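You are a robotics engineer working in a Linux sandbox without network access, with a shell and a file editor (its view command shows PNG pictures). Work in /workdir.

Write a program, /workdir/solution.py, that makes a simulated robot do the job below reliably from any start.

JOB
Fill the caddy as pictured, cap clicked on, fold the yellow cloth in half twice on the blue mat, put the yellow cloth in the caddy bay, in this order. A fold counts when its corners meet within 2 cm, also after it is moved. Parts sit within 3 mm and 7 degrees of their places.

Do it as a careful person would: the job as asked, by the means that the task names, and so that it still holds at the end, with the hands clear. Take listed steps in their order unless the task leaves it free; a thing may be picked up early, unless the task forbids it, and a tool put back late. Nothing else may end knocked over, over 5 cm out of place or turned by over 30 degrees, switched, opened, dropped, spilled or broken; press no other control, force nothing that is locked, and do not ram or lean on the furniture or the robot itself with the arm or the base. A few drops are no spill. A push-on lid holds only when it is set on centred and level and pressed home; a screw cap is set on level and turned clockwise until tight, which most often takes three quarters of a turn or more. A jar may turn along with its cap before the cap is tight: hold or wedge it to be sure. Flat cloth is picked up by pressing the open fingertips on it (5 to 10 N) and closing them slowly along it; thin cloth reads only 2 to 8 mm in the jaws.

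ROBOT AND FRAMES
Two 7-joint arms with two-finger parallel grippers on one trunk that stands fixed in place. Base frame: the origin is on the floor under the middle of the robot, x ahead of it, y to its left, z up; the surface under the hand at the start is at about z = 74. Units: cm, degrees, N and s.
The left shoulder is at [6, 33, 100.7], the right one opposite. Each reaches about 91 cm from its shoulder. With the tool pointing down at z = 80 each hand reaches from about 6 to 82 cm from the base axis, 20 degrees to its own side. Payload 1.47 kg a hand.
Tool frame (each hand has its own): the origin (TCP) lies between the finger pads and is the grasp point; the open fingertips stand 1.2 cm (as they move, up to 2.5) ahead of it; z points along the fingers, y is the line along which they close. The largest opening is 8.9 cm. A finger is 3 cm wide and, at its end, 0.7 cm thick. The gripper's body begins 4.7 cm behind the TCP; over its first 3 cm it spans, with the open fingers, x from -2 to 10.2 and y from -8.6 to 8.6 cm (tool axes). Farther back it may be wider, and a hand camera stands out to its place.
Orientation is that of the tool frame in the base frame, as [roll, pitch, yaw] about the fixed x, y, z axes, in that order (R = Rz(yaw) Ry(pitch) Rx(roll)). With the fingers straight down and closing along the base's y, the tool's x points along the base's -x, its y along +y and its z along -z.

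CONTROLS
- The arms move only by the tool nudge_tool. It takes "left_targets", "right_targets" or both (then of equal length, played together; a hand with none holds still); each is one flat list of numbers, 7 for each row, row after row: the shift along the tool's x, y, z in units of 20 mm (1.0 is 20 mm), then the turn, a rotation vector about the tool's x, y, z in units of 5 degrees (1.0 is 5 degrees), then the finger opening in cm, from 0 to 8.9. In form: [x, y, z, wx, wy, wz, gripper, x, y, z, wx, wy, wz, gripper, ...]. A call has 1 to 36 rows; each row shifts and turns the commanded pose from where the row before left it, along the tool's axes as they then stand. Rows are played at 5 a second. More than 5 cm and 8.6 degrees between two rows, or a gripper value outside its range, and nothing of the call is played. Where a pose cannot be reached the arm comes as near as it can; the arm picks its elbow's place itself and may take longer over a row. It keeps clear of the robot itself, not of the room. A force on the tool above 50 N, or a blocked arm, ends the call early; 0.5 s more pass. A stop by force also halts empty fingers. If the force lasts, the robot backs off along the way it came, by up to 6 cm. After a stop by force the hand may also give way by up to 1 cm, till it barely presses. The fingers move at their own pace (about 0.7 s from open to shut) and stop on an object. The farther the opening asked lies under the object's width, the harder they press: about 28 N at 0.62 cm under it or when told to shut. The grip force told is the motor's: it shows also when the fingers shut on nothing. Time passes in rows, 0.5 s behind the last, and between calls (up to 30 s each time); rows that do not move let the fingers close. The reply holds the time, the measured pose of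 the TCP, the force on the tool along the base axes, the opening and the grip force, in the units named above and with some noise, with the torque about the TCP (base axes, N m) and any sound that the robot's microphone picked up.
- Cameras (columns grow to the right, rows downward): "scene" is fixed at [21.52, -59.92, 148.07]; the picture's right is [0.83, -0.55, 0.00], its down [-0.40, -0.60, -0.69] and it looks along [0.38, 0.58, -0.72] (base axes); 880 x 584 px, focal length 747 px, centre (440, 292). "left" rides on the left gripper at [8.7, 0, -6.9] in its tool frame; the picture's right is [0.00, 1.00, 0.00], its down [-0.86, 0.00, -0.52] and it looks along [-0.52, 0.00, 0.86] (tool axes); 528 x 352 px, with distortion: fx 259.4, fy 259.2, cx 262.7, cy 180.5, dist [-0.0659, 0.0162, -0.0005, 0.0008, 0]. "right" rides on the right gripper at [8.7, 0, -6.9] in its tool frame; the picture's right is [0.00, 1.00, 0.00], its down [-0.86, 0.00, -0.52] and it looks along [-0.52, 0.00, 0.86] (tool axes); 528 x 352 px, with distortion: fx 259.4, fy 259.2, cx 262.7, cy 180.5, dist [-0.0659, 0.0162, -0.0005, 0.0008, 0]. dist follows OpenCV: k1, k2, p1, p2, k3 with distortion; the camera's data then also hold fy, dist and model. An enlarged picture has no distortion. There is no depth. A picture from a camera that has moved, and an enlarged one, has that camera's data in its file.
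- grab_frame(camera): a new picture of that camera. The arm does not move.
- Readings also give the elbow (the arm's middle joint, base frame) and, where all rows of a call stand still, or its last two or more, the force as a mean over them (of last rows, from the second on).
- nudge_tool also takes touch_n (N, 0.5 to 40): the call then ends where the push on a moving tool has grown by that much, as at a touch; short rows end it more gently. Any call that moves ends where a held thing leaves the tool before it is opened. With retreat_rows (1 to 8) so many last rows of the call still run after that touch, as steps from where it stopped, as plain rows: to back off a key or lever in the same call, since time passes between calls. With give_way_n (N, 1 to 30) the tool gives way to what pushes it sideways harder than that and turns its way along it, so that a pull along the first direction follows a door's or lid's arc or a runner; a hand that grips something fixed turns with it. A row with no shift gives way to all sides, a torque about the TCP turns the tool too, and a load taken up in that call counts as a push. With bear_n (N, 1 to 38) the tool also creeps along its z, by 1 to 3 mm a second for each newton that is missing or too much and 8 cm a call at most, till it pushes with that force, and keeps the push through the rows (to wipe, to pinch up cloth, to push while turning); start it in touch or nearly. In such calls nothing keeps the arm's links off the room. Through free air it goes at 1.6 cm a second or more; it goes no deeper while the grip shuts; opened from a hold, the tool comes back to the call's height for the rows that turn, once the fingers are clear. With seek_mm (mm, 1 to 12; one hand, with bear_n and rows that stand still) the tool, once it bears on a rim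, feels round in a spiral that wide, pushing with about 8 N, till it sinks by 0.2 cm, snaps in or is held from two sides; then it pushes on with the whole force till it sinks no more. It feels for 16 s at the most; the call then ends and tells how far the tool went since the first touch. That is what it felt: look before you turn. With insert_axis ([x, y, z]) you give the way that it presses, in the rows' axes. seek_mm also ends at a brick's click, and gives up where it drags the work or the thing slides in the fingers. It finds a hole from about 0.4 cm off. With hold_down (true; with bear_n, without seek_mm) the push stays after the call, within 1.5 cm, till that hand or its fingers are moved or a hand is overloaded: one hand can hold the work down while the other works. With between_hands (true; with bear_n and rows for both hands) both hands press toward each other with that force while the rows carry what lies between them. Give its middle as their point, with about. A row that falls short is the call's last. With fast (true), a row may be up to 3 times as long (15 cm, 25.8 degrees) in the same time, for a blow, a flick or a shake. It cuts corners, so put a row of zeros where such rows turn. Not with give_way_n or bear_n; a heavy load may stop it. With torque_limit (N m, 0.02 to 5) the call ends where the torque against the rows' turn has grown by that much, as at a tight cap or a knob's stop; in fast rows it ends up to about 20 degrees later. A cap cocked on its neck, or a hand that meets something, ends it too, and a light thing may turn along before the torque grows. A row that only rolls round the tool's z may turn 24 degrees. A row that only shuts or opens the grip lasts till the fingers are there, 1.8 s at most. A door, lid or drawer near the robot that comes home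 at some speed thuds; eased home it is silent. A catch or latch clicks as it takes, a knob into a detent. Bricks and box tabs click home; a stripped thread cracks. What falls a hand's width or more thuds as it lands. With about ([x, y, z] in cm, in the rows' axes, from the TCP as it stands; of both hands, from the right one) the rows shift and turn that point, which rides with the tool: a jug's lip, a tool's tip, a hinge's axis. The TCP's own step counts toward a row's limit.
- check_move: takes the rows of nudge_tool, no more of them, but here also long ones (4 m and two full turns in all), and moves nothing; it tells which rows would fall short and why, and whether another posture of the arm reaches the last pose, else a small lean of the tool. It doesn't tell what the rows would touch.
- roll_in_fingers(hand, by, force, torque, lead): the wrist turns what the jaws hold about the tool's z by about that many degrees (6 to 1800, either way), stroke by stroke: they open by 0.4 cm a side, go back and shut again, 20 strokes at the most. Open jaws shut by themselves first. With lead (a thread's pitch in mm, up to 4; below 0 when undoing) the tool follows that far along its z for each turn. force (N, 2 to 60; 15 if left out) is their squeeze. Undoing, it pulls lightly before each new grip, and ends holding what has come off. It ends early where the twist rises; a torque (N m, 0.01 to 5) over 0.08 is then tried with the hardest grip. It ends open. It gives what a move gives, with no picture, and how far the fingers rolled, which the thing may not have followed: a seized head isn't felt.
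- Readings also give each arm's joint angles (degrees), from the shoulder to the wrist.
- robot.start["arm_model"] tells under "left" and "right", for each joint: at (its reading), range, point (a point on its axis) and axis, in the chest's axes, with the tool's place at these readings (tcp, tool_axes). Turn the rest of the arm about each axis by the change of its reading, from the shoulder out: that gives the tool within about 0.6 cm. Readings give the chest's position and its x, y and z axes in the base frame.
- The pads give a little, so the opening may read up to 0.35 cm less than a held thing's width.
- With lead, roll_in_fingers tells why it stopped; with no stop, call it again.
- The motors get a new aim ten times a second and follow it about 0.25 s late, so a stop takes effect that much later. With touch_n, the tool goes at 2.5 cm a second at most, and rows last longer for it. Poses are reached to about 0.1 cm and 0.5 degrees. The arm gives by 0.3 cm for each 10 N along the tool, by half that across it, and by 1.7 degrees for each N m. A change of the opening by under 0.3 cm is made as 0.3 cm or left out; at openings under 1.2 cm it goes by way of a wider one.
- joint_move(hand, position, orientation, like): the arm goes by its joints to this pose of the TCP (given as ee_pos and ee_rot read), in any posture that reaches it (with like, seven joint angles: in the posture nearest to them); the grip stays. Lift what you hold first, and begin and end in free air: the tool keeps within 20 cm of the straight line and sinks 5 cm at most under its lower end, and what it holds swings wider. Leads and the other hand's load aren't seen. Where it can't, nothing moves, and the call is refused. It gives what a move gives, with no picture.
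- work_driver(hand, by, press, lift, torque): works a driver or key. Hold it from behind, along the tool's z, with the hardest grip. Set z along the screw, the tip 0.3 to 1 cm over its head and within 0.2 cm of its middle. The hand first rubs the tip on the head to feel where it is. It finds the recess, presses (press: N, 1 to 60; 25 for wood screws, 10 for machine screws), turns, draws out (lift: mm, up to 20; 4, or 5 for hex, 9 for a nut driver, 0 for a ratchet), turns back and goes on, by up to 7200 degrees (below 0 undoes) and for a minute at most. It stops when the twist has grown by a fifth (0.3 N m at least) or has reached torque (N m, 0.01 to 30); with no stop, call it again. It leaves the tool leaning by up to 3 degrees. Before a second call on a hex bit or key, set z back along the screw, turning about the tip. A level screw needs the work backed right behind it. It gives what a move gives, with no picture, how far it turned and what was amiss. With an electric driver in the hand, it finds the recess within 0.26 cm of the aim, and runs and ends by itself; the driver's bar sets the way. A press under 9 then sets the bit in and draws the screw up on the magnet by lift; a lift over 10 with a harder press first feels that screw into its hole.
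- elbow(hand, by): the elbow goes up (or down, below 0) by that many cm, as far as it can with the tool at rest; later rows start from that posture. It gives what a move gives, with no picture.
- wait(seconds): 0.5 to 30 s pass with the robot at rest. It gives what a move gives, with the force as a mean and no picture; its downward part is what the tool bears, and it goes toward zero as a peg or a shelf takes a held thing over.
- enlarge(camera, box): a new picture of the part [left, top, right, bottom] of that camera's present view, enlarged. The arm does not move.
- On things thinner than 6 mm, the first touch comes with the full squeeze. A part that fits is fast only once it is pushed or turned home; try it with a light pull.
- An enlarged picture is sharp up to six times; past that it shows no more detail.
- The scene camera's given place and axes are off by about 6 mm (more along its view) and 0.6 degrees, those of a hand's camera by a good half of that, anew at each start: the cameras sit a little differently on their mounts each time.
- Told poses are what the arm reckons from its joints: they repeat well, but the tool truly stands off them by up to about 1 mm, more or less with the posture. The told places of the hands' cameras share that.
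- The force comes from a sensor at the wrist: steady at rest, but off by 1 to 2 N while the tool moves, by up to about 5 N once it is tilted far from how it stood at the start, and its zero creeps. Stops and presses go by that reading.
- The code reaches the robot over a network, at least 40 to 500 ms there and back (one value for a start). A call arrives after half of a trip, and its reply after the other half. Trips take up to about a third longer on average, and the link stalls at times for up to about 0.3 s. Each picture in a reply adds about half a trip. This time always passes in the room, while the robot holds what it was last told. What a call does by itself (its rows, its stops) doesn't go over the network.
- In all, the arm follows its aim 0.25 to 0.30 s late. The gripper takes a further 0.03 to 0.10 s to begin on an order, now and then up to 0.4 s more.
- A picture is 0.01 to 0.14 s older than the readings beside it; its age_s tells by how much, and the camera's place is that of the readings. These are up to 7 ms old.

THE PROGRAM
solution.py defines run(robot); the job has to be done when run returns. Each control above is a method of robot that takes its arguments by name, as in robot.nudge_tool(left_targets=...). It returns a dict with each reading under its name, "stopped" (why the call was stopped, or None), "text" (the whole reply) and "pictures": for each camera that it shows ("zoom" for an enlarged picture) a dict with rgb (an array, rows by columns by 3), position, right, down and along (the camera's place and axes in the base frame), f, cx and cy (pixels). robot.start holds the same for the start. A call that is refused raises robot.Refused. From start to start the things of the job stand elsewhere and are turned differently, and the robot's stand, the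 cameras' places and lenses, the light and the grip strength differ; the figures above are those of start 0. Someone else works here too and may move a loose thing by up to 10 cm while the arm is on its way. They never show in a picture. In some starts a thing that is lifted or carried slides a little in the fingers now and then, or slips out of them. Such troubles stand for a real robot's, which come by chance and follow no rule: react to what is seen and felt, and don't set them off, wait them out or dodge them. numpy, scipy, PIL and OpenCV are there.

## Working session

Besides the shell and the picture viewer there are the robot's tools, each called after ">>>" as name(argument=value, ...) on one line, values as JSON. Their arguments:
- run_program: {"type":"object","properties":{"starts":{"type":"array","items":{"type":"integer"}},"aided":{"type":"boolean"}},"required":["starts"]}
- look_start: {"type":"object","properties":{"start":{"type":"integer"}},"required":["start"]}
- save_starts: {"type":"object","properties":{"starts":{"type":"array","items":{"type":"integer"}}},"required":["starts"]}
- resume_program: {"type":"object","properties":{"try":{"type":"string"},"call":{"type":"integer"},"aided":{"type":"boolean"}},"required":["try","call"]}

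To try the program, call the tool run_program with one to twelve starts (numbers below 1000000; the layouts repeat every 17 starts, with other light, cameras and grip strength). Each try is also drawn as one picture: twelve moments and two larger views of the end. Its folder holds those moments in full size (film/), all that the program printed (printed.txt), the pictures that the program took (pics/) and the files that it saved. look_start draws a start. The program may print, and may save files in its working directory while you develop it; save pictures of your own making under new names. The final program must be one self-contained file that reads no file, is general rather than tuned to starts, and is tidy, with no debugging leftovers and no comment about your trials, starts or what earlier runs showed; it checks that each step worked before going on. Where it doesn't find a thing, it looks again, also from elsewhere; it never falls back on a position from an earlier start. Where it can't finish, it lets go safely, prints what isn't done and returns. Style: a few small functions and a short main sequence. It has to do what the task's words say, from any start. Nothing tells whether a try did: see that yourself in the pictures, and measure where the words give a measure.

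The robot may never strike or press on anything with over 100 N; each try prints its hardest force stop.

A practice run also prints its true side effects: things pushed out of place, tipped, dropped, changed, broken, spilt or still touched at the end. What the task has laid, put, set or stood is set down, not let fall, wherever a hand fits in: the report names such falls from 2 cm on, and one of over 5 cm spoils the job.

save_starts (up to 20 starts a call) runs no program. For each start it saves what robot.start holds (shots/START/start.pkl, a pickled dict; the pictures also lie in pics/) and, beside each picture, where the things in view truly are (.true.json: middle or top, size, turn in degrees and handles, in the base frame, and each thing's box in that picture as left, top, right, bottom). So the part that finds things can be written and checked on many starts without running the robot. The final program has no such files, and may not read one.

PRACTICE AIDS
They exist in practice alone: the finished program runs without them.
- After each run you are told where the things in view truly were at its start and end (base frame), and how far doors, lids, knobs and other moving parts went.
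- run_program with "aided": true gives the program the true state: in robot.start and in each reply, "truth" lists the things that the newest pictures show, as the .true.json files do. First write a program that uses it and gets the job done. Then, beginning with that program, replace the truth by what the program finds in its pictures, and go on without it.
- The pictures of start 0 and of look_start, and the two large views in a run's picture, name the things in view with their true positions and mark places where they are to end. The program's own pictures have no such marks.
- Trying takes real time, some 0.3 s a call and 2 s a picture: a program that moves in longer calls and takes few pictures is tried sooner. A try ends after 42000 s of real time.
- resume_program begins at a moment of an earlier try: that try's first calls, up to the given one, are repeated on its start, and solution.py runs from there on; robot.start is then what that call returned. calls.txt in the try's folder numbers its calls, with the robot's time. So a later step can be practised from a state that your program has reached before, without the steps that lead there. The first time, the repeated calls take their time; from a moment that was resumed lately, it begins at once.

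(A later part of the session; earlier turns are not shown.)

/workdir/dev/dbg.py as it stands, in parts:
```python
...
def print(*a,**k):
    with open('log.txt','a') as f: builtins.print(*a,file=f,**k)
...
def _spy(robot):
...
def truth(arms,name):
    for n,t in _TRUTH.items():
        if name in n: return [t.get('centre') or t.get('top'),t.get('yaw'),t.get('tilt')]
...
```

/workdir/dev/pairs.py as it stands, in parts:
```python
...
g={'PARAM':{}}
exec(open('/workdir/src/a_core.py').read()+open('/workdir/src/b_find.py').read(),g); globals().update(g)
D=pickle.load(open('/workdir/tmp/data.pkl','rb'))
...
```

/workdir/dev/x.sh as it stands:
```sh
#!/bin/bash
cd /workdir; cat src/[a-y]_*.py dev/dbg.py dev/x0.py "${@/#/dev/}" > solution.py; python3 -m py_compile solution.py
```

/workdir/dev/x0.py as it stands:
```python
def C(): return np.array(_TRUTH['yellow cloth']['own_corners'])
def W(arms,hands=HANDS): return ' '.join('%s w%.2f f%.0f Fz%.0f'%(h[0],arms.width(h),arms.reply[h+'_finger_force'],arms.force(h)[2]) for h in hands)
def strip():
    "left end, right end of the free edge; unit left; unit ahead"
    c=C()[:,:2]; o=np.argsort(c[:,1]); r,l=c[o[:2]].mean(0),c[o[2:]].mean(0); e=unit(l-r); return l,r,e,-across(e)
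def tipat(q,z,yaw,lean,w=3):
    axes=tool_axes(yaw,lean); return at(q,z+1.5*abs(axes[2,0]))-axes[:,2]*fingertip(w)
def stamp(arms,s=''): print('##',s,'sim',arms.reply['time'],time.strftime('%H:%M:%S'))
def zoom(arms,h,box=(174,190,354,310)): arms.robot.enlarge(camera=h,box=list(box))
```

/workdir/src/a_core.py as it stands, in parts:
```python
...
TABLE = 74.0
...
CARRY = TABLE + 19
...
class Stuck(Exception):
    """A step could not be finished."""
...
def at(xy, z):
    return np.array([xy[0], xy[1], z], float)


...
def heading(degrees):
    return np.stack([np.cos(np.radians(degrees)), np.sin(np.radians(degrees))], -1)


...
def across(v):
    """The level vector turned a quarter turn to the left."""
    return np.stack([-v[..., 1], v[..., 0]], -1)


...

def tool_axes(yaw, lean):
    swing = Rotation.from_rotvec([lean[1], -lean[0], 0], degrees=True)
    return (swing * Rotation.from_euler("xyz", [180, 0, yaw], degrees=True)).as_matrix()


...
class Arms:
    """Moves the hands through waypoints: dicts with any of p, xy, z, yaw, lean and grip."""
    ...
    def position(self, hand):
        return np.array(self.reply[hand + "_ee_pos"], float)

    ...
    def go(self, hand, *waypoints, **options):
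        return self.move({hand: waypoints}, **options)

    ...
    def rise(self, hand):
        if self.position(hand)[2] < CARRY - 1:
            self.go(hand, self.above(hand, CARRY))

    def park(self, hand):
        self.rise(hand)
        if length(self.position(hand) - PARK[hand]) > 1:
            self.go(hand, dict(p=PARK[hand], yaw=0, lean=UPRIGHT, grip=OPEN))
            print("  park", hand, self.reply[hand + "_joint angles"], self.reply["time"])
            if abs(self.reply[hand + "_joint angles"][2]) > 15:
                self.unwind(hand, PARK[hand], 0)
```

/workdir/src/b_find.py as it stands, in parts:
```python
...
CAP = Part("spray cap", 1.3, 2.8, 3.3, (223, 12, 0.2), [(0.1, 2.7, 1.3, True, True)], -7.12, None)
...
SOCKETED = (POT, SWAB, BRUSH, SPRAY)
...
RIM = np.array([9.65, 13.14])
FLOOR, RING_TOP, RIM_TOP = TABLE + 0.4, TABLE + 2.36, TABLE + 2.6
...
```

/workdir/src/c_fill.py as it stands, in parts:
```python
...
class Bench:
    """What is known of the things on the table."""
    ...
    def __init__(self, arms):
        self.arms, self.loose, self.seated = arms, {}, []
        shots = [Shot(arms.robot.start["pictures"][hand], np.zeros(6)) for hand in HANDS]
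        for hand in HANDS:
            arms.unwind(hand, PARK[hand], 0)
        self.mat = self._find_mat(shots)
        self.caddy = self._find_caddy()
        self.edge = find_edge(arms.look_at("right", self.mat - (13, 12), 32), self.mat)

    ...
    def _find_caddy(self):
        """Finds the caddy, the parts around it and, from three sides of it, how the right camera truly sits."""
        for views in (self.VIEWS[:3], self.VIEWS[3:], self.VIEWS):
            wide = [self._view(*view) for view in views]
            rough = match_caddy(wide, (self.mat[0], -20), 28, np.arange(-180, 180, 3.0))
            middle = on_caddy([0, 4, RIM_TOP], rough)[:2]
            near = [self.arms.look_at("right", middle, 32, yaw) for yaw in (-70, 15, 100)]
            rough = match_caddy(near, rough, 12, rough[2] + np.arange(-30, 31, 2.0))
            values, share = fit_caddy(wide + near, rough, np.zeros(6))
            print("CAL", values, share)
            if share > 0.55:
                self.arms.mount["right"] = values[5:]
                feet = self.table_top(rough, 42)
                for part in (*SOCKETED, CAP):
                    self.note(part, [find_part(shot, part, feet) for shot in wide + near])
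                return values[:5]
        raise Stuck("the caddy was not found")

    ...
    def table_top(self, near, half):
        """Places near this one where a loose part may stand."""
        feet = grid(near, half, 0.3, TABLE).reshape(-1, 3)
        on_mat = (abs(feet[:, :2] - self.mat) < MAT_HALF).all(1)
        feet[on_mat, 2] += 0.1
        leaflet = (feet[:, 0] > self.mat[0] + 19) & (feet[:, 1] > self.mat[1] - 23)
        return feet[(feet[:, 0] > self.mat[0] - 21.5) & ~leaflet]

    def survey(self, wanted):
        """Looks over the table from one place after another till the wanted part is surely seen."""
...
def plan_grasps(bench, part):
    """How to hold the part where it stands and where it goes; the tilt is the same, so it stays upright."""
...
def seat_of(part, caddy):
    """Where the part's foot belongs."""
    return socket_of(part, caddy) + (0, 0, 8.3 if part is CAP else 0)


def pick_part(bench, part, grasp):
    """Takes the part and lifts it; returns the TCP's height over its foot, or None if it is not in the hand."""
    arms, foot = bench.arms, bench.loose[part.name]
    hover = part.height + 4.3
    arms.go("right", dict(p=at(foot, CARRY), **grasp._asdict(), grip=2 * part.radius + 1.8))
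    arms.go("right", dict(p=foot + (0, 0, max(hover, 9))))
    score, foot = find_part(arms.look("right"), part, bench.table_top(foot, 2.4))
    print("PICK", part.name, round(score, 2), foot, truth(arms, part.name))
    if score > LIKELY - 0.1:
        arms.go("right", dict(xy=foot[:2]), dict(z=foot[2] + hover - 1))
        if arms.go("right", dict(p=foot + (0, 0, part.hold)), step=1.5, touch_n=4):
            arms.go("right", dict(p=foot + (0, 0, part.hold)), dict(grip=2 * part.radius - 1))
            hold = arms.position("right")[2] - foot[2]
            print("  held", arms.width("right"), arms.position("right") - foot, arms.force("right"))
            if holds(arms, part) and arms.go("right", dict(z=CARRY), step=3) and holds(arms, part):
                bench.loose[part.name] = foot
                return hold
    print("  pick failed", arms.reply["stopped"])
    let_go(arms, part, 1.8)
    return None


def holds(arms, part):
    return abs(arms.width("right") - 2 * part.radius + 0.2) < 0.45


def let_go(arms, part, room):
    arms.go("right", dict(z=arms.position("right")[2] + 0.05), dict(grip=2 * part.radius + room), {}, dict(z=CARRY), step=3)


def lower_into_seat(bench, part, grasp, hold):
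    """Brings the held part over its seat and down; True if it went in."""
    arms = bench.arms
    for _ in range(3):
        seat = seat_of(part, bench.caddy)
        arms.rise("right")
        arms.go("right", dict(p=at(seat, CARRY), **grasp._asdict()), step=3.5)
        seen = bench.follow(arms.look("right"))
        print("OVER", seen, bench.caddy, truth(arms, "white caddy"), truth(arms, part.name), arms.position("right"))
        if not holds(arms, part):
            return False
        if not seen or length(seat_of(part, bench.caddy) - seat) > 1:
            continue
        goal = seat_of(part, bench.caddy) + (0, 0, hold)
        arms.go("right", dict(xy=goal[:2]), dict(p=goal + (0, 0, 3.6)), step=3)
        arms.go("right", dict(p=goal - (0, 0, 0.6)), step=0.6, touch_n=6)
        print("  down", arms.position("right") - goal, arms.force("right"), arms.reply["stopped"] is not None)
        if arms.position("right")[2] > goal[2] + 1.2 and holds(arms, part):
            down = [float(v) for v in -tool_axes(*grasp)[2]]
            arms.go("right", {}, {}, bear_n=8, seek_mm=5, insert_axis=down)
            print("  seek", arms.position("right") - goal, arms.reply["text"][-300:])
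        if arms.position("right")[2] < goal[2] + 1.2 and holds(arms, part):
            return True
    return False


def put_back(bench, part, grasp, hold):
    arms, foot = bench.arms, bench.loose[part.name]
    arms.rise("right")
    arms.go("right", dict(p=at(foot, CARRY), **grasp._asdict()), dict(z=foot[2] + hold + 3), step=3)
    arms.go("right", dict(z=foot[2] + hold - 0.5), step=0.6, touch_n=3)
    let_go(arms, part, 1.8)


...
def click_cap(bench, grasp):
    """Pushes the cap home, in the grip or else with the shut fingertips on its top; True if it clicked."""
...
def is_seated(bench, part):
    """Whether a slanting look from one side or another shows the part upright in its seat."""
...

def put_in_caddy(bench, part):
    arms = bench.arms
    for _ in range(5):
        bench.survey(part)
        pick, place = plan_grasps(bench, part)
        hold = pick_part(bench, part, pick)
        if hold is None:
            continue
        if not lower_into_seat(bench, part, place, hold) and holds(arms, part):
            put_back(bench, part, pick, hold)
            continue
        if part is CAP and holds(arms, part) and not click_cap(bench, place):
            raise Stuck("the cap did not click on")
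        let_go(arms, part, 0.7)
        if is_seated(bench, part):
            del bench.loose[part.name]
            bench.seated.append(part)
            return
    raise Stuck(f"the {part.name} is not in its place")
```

View /workdir/tmp/m.png

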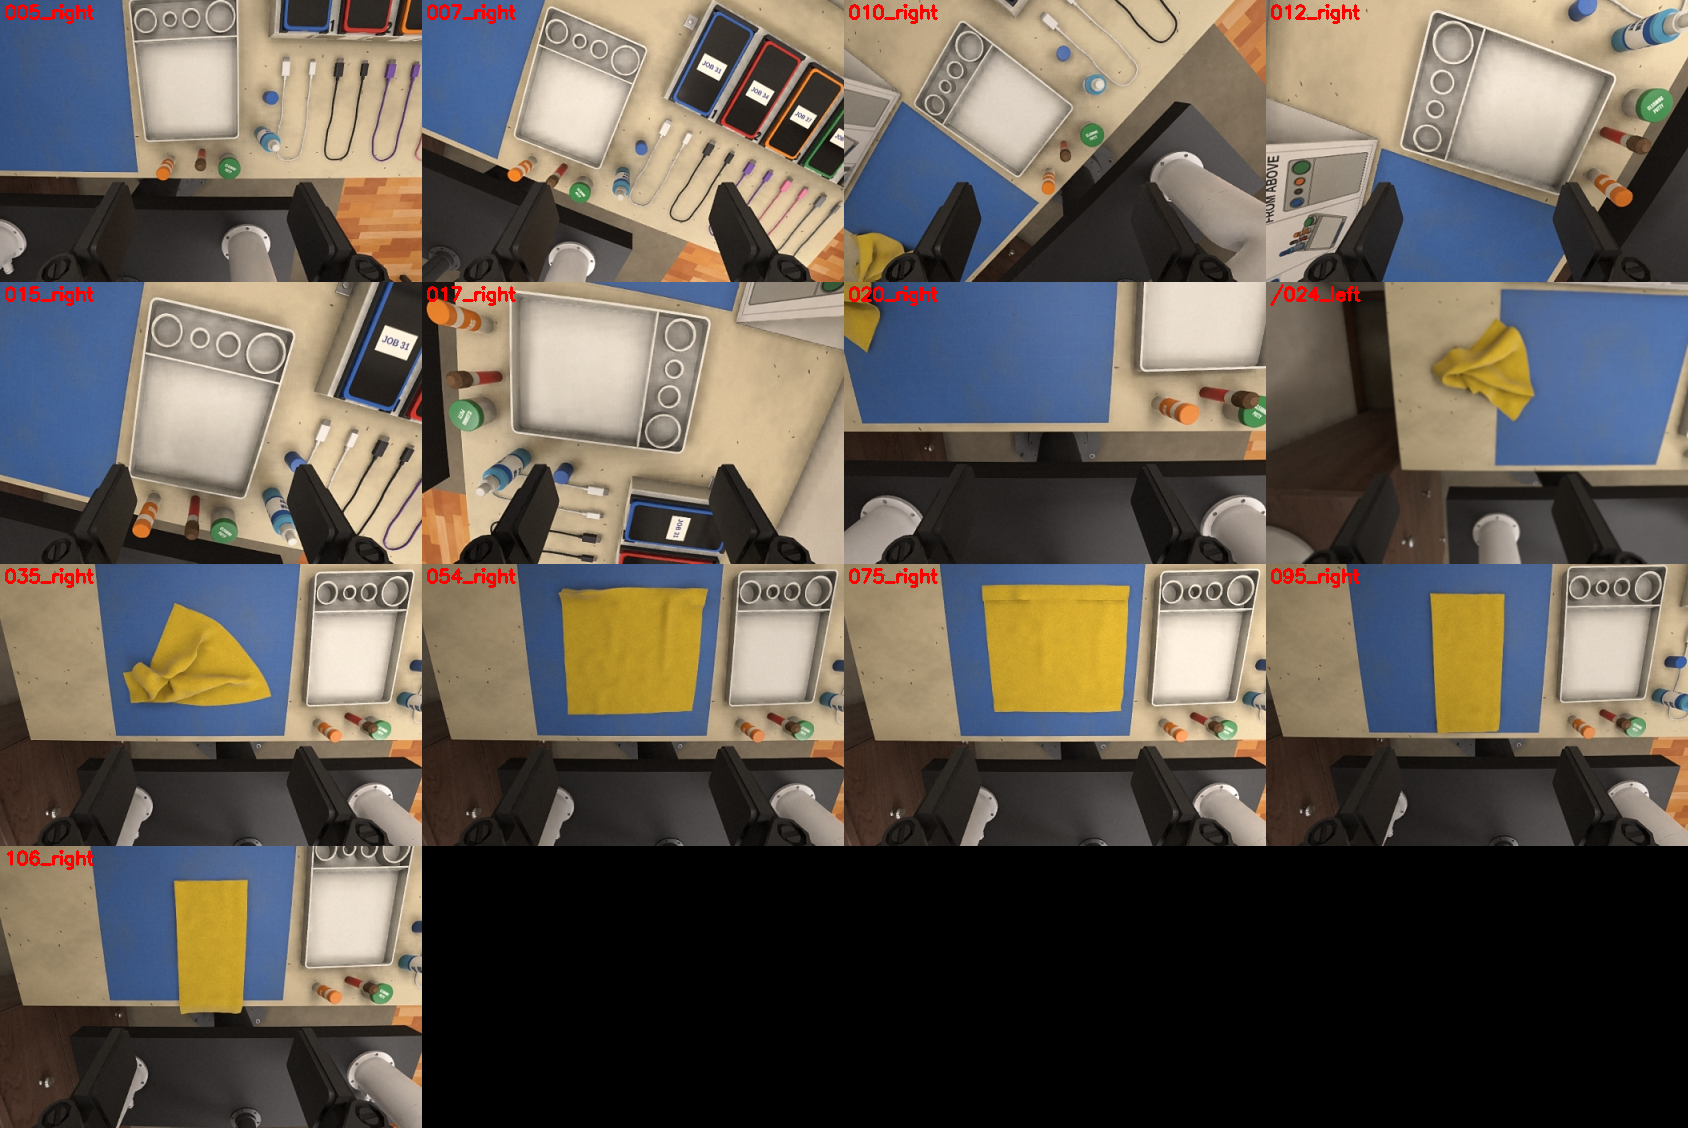

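```bash
cd /workdir; python3 - <<'E'
import re,glob,numpy as np
for d in sorted(glob.glob('runs/04[01]_start*')):
    t=open(d+'/log.txt').read()
    if 'FOLD1' not in t: continue
    out=[]
    for m in re.finditer(r'SEE \[[^\]]*\] area (\d+) w (\S+) d (\S+) full (\S+) turn (\S+) \|([^|]*)\| gap (\S+)/(\S+)',t[t.index('FOLD1'):]):
        c=np.array([p.split(',') for p in m.group(6).split()],float)
        if float(m.group(1))<300: out.append('w%s d%s f%s t%s dx%.1f dy%.1f'%(m.group(2),m.group(3),m.group(4)[1:4],m.group(5),np.ptp(c[:,0]),np.ptp(c[:,1])))
        elif not out and len(out)==0 and m.start()<1500:
            o=np.argsort(c[:,0]); S='STRIP w%s d%s f%s dx%.1f dy%.1f'%(m.group(2),m.group(3),m.group(4)[1:4],(np.ptp(c[o[:2],0])+np.ptp(c[o[2:],0]))/2,(np.ptp(c[o[:2],1])+np.ptp(c[o[2:],1]))/2) if c[:,2].min()>0 else S
    print(d[5:8],d.split('start')[1],S,'|',' | '.join(out[:2]+out[3:]))
E
```

```text
040 1 STRIP w14.58 d29.90 f.97 dx0.3 dy0.5 | 
040 11 STRIP w14.57 d30.22 f.96 dx0.4 dy0.2 | 
040 14 STRIP w14.41 d29.83 f.96 dx0.8 dy1.7 | 
040 16 STRIP w14.58 d29.93 f.97 dx0.6 dy0.5 | 
040 2 STRIP w14.58 d29.93 f.97 dx0.6 dy0.5 | w11.12 d25.30 f.83 t19.5 dx27.9 dy3.4 | w11.10 d30.36 f.83 t19.4 dx27.9 dy3.4
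040 3 STRIP w14.63 d30.05 f.97 dx0.2 dy0.4 | 
040 4 STRIP w14.58 d30.10 f.97 dx0.2 dy0.3 | 
040 5 STRIP w14.60 d30.10 f.97 dx0.6 dy0.3 | 
040 7 STRIP w14.60 d30.10 f.97 dx0.2 dy0.1 | 
040 8 STRIP w14.64 d30.12 f.97 dx1.3 dy1.4 | 
040 9 STRIP w14.50 d30.10 f.96 dx0.3 dy0.3 | 
041 0 STRIP w14.61 d30.01 f.97 dx0.7 dy0.2 | w14.87 d15.99 f.93 t-2.4 dx2.8 dy0.1 | w15.90 d14.84 f.94 t1.3 dx0.1 dy2.7 | w14.83 d16.42 f.73 t2.9 dx2.6 dy2.3
041 1 STRIP w14.61 d30.18 f.97 dx0.7 dy0.6 | w15.00 d15.58 f.94 t-0.5 dx1.9 dy0.4 | w15.57 d15.02 f.94 t2.3 dx0.4 dy1.9 | w15.47 d15.38 f.95 t-4.4 dx0.5 dy2.0
041 11 STRIP w14.68 d30.00 f.97 dx0.0 dy0.3 | w15.08 d15.42 f.94 t9.9 dx2.2 dy0.8 | w15.79 d17.03 f.85 t29.4 dx5.4 dy3.4 | w16.31 d16.46 f.88 t-5.2 dx2.3 dy5.2
041 14 STRIP w14.46 d29.88 f.96 dx0.6 dy0.3 | w15.29 d15.20 f.91 t0.0 dx2.8 dy0.9 | w15.56 d14.85 f.94 t45.0 dx2.3 dy1.6 | w15.63 d15.59 f.92 t-2.5 dx1.6 dy2.9
041 16 STRIP w14.63 d29.96 f.97 dx0.4 dy0.3 | w15.07 d16.31 f.94 t1.3 dx4.2 dy0.5 | w16.42 d15.08 f.94 t1.5 dx0.4 dy4.2 | w16.77 d15.51 f.91 t1.6 dx1.7 dy4.5
041 2 STRIP w14.64 d30.21 f.97 dx0.9 dy0.3 | w14.95 d15.11 f.94 t0.3 dx1.5 dy0.4 | w14.89 d14.89 f.94 t2.3 dx0.3 dy1.4 | w16.20 d13.55 f.78 t-1.7 dx1.9 dy1.2
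041 3 STRIP w14.70 d30.09 f.96 dx0.4 dy0.3 | 
041 4 STRIP w14.60 d30.03 f.97 dx0.2 dy0.4 | w15.20 d15.01 f.95 t0.2 dx1.7 dy1.0 | w15.02 d15.20 f.95 t1.5 dx1.0 dy1.6 | w15.58 d15.12 f.94 t6.0 dx1.7 dy1.4
041 7 STRIP w14.54 d30.11 f.97 dx0.3 dy0.3 | w15.00 d15.00 f.96 t0.0 dx1.0 dy0.4 | w14.95 d15.09 f.96 t1.0 dx0.3 dy0.9 | w15.26 d14.62 f.94 t-4.0 dx1.0 dy1.3
041 8 STRIP w14.90 d30.20 f.96 dx0.7 dy0.2 | w15.28 d14.95 f.94 t1.0 dx1.2 dy0.3 | w15.06 d15.04 f.95 t37.7 dx0.9 dy0.8 | w13.53 d15.84 f.92 t6.5 dx0.6 dy1.1
```

```bash
cd /workdir; echo fill runs: $(grep -l "SEATED" runs/*/log.txt | wc -l); grep -l "SEATED" runs/*/log.txt | sed 's/runs.//; s/.log.txt//' | tr '\n' ' '; echo; grep -H "left the tool" runs/*/log.txt | grep '!!' | sed 's/runs.//; s/.log.txt//; s/; the comm.*//' | cut -c1-110 | tail -30; ls runs/041_start0; head -c 1500 runs/041_start0/printed.txt
```

```text
fill runs: 5
031_start0 031_start16 031_start2 031_start3 031_start8 
031_start0:   !! 40.6 stopped in row 5 (right hand): the held thing left the tool
033_start3:   !! 280.2 stopped in row 3 (right hand): the held thing left the tool
033_start3:   !! 314.9 stopped in row 7 (right hand): the held thing left the tool
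034_start0:   !! 166.3 stopped in row 3 (right hand): the held thing left the tool
034_start8:   !! 105.7 stopped in row 3 (left hand): the held thing left the tool
041_start5:   !! 73.4 stopped in row 9 (right hand): the held thing left the tool
041_start8:   !! 104.1 stopped in row 3 (left hand): the held thing left the tool
calls.txt
film
film.png
log.txt
pics
printed.txt
solution.py
```

```bash
cd /workdir; cat runs/031_start0/log.txt | sed 's/array//g; s/  */ /g' | cut -c1-190 | head -60; grep -c . runs/0[0-2]*/log.txt 2>/dev/null | wc -l; grep -il "slip\|left the tool" runs/0[0-2]*/{log,printed}.txt 2>/dev/null | head
```

```text
SURVEY [55.47 -9.61 7.64 0.19 0.88] {'putty pot': ([ 38.31, -12.89, 74. ]), 'swab tube': None, 'dust brush': ([ 41.13, -20.69, 74. ]), 'screen spray': ([ 49.73, -31.69, 74. ]), 'spray cap': 
CAL [55.75 -9.88 7.93 0.16 0.64 0.23 -0.2 -0.06 -0.1 -0.09 0.31] 0.929718875502008
MAT [55.12 13.38] [[55.2, 13.5, 74.1], -90.0, None] [[55.7, -9.9, 75.4], 7.0, 1]
SURVEY [55.65 -9.86 7.98 0.14 0.68] {'putty pot': ([ 38.59, -13.32, 74. ]), 'swab tube': None, 'dust brush': ([ 41.41, -20.96, 74. ]), 'screen spray': ([ 50.03, -31.92, 74. ]), 'spray cap': 
PLAN putty pot (1.5, Grasp(yaw=61.12559506623323, lean=([0., 0.]))) (0.5024683039198403, Grasp(yaw=61.456692346510614, lean=([0., 0.])))
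PICK putty pot [ 38.69 -13.24 74. ] None
 held 4.61 [ 0.13 -0.01 4.83] [ 0.2 -0.2 -0.1]
 !! 40.6 stopped in row 5 (right hand): the held thing left the tool; the commanded pose is now the measured one
 pick failed stopped in row 5 (right hand): the held thing left the tool; the commanded pose is now the measured one
SURVEY [55.66 -9.83 7.98 0.1 0.69] {'putty pot': ([ 37.4 , -12.33, 74. ]), 'swab tube': None, 'dust brush': ([ 41.44, -20.97, 74. ]), 'screen spray': ([ 50. , -31.91, 74. ]), 'spray cap': ([
PLAN putty pot (1.5, Grasp(yaw=63.35449854777078, lean=([0., 0.]))) (0.5038501138997016, Grasp(yaw=61.47341295867972, lean=([0., 0.])))
PICK putty pot [ 37.52 -12.25 74. ] None
 held 4.64 [-0.06 0.03 4.92] [ 0. -0.1 0.5]
OVER [55.78 -9.97 7.9 0.01 0.89] [[55.7, -9.9, 75.4], 7.0, 1] None [60.9 0.61 93.08]
 down [ 0.04 0.07 -0.05] [ 0. -0.2 0.4] stopped in row 6 (right hand): the force on the tool changed by as much as was asked; the commanded pose now lies on the row's line, as far along as t
SEATED putty pot [ 0.02 -0.08 0. ] [60.99 0.43 74.6 ] None 72.1
SURVEY [55.62 -9.87 7.93 0.07 0.65] {'swab tube': None, 'dust brush': ([ 41.36, -20.97, 74. ]), 'screen spray': ([ 49.98, -31.95, 74. ]), 'spray cap': ([ 43.76, -30.27, 74. ])}
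SURVEY [55.58 -9.96 7.88 0.25 0.58] {'swab tube': ([ 66.6 , -30.08, 74. ]), 'dust brush': ([ 41.44, -21.08, 74. ]), 'screen spray': ([ 49.98, -32. , 74. ]), 'spray cap': ([ 43.78, -30.34, 74
PLAN swab tube (1.5, Grasp(yaw=32.762651672917194, lean=([0., 0.]))) (1.4, Grasp(yaw=13.446221578637108, lean=([0., 0.])))
PICK swab tube [ 66.66 -30.14 74. ] [[66.6, -30.2, 78.0], 61.0, 0]
 held 2.48 [0.07 0.03 6.32] [ 0.1 -0.2 -0.2]
OVER [55.76 -9.89 7.86 0.31 0.71] [[55.7, -9.9, 75.4], 7.0, 1] [[55.5, -0.3, 90.6], 42.0, 0] [55.78 -0.3 92.84]
 down [ 0.06 0.04 -0.12] [ 0.2 -0.2 0.2] stopped in row 6 (right hand): the force on the tool changed by as much as was asked; the commanded pose now lies on the row's line, as far along as 
SEATED swab tube [ 0. -0.04 0. ] [55.72 -0.21 74.6 ] [[55.6, -0.3, 78.6], 42.0, 1] 104.3
SURVEY [55.58 -9.9 8.36 0. 0.54] {'dust brush': ([ 41.42, -20.98, 74. ]), 'screen spray': ([ 50.04, -31.92, 74. ]), 'spray cap': ([ 43.82, -30.24, 74. ])}
PLAN dust brush (1.4, Grasp(yaw=48.73961765497667, lean=([6.59, 7.52]))) (0.8017114988865286, Grasp(yaw=5.23036762464762, lean=([9.96, 0.91])))
PICK dust brush [ 41.4 -20.9 74. ] [[41.4, -20.9, 78.4], -99.0, 0]
 held 2.0 [ 0.07 -0.01 5.56] [ 0.2 -0.1 0.5]
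OVER [55.73 -9.94 8.36 -0.34 0.56] [[55.6, -9.9, 75.4], 8.0, 1] [[51.5, -0.7, 91.7], -143.0, 0] [51.64 -0.78 92.89]
 down [0.08 0.03 0. ] [0.3 0. 1. ] stopped in row 6 (right hand): the force on the tool changed by as much as was asked; the commanded pose now lies on the row's line, as far along as the to
SEATED dust brush None [51.75 -0.83 74.57] [[51.7, -0.8, 79.0], -143.0, 0] 130.9
SURVEY [55.56 -9.92 8.31 0.34 0.37] {'screen spray': ([ 50.02, -31.92, 74. ]), 'spray cap': ([ 43.78, -30.26, 74. ])}
PLAN screen spray (1.5, Grasp(yaw=31.408036460646766, lean=([0., 0.]))) (1.4, Grasp(yaw=17.48570551181033, lean=([0., 0.])))
PICK screen spray [ 49.96 -31.92 74. ] [[49.9, -32.0, 79.3], -61.0, 0]
 held 3.39 [ 0.01 -0. 6.89] [0. 0.1 0.4]
OVER [55.67 -9.88 8.32 1.8 0.28] [[55.6, -9.9, 75.4], 8.0, 0] [[47.0, -1.4, 91.4], -79.0, 0] [47.11 -1.44 93. ]
 down [0.03 0.06 0.05] [0.4 0. 0.5] stopped in row 6 (right hand): the force on the tool changed by as much as was asked; the commanded pose now lies on the row's line, as far along as the t
SEATED screen spray [0.06 0.02 0. ] [47.23 -1.42 74.51] [[47.2, -1.4, 79.8], -80.0, 0] 156.8
SURVEY [55.52 -9.91 8.4 0.46 0.22] {'spray cap': ([ 43.8 , -30.27, 74. ])}
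PLAN spray cap (1.5, Grasp(yaw=34.1342743124137, lean=([0., 0.]))) (1.42, Grasp(yaw=27.516890830574553, lean=([0., 0.])))
PICK spray cap [ 43.64 -30.25 74. ] [[43.7, -30.2, 75.4], -171.0, 0]
 held 2.59 [-0.01 0.05 3.3 ] [0.1 0. 0. ]
OVER [55.64 -9.85 8.45 0.23 -0.45] [[55.6, -9.9, 75.4], 8.0, 0] [[47.0, -1.5, 91.2], -178.0, 1] [47. -1.55 93.05]
 down [0.03 0.01 1.07] [0.2 0. 0.1] stopped in row 6 (right hand): the force on the tool changed by as much as was asked; the commanded pose now lies on the row's line, as far along as the t
 press [47.35 -1.27 86.13] [-0.5 -0.7 8.8] time: 181.9
left_ee_pos: [42.02, 37.99, 104.04]
left_ee_rot: [-179.8, -0.2, 0.0]
left_wrist_force: [0.0, 0.1, 0.0]
left_wrist_torque: [0.0, 0.0, -0.01]
left_gripper_width: 8.88
left_finger_force: 0.0
left_joint angles: [-5.8, -22.7, -1.7, 127.2, -0.8, 75.3, -7.1]
left_elbow: [-0.41, 32.5, 129.79]
right_ee_pos: [47.35, -1.27, 86.13]
right_ee_rot: [-179.7, -0.7, 27.7]
right_wrist_force: [-0.5, -0.7, 8.8]
right_wrist_torque: [0.04, 0.0, -0.01]
right_gripper_width: 2.59
right_finger_force: 24.6
right_joint angles: [43.9, 16.4, -6.9, 114.7, 2.8, 48.3, 7.7]
62
runs/010_start10/log.txt
runs/012_start2/log.txt
runs/014_start2/log.txt
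runs/022_start0/log.txt
runs/006_start1/printed.txt
```

```bash
cd /workdir; cp src/d_cloth.py dev/old_d_cloth3.txt; python3 - <<'E'
import re
p='src/c_fill.py'; s=open(p).read()
s=s.replace('''        feet[on_mat, 2] += 0.1
''','''        feet[on_mat, 2] += 0.1
        feet[(abs(seen_from(self.caddy, feet)) < RIM).all(1), 2] = FLOOR
''').replace('''                self.arms.mount["right"] = values[5:]
''','''                self.arms.mount["right"], self.caddy = values[5:], values[:5]
''').replace('''                return values[:5]
''','''                return
''').replace("        self.caddy = self._find_caddy()\n","        self._find_caddy()\n")
s=s.replace('''            if holds(arms, part) and arms.go("right", dict(z=CARRY), step=3) and holds(arms, part):
                bench.loose[part.name] = foot
                return hold
    print("  pick failed", arms.reply["stopped"])
    let_go(arms, part, 1.8)
    return None
''','''            if holds(arms, part):
                bench.loose[part.name] = foot
                return hold
    print("  pick failed", arms.reply["stopped"])
    let_go(arms, part, 1.8)
    return None
''')
s=s.replace('''        seat = seat_of(part, bench.caddy)
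        arms.rise("right")
        arms.go("right", dict(p=at(seat, CARRY), **grasp._asdict()), step=3.5)
''','''        seat = seat_of(part, bench.caddy)
        arms.go("right", dict(z=CARRY), dict(p=at(seat, CARRY), **grasp._asdict()), step=3)
''')
i=s.index('def put_in_caddy')
s=s[:i]+'''def carry_to_seat(bench, part):
    """One try at taking the part to its seat; False if it is known not to be there."""
    arms = bench.arms
    pick, place = plan_grasps(bench, part)
    hold = pick_part(bench, part, pick)
    if hold is None:
        return False
    if not lower_into_seat(bench, part, place, hold) and holds(arms, part):
        put_back(bench, part, pick, hold)
        return False
    if part is CAP and holds(arms, part):
        return click_cap(bench, place)
    let_go(arms, part, 0.7)
    return part is not CAP


def set_down(arms, part):
    """After a mishap: lowers what the right hand still holds till it stands on something, and opens."""
    if holds(arms, part):
        arms.go("right", dict(z=TABLE + part.hold - 0.5), step=0.6, touch_n=3)
    let_go(arms, part, 1.8)


def put_in_caddy(bench, part):
    for _ in range(5):
        bench.survey(part)
        try:
            carried = carry_to_seat(bench, part)
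        except Upset as upset:
            print("UPSET", upset, bench.arms.position("right"), truth(bench.arms, part.name))
            set_down(bench.arms, part)
            carried = part is not CAP
        if carried and is_seated(bench, part):
            del bench.loose[part.name]
            bench.seated.append(part)
            return
    raise Stuck(f"the {part.name} is not in its place")
'''
open(p,'w').write(s)
p='src/a_core.py'; s=open(p).read()
s=s.replace('''def tool_axes(yaw, lean):''','''def seen_from(pose, points):
    """The x and y of these points in a frame that stands at pose."""
    ahead = heading(pose[2])
    return (points[..., :2] - pose[:2]) @ np.stack([ahead, across(ahead)], -1)


def tool_axes(yaw, lean):''')
s=s.replace('''            print("  park", hand, self.reply[hand + "_joint angles"], self.reply["time"])
''','')
open(p,'w').write(s)
E
cat > dev/m1.py <<'E'
def run(robot):
    arms=Arms(_spy(robot))
    try:
        bench=Bench(arms); print('MAT',bench.mat,truth(arms,'blue mat'),truth(arms,'white caddy'))
        for part in (*SOCKETED,CAP): put_in_caddy(bench,part)
        print('DONE')
    except (Stuck,Upset,robot.Refused) as e: print('END',repr(e))
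E
dev/x.sh m1.py
```

```text
(no output)
```

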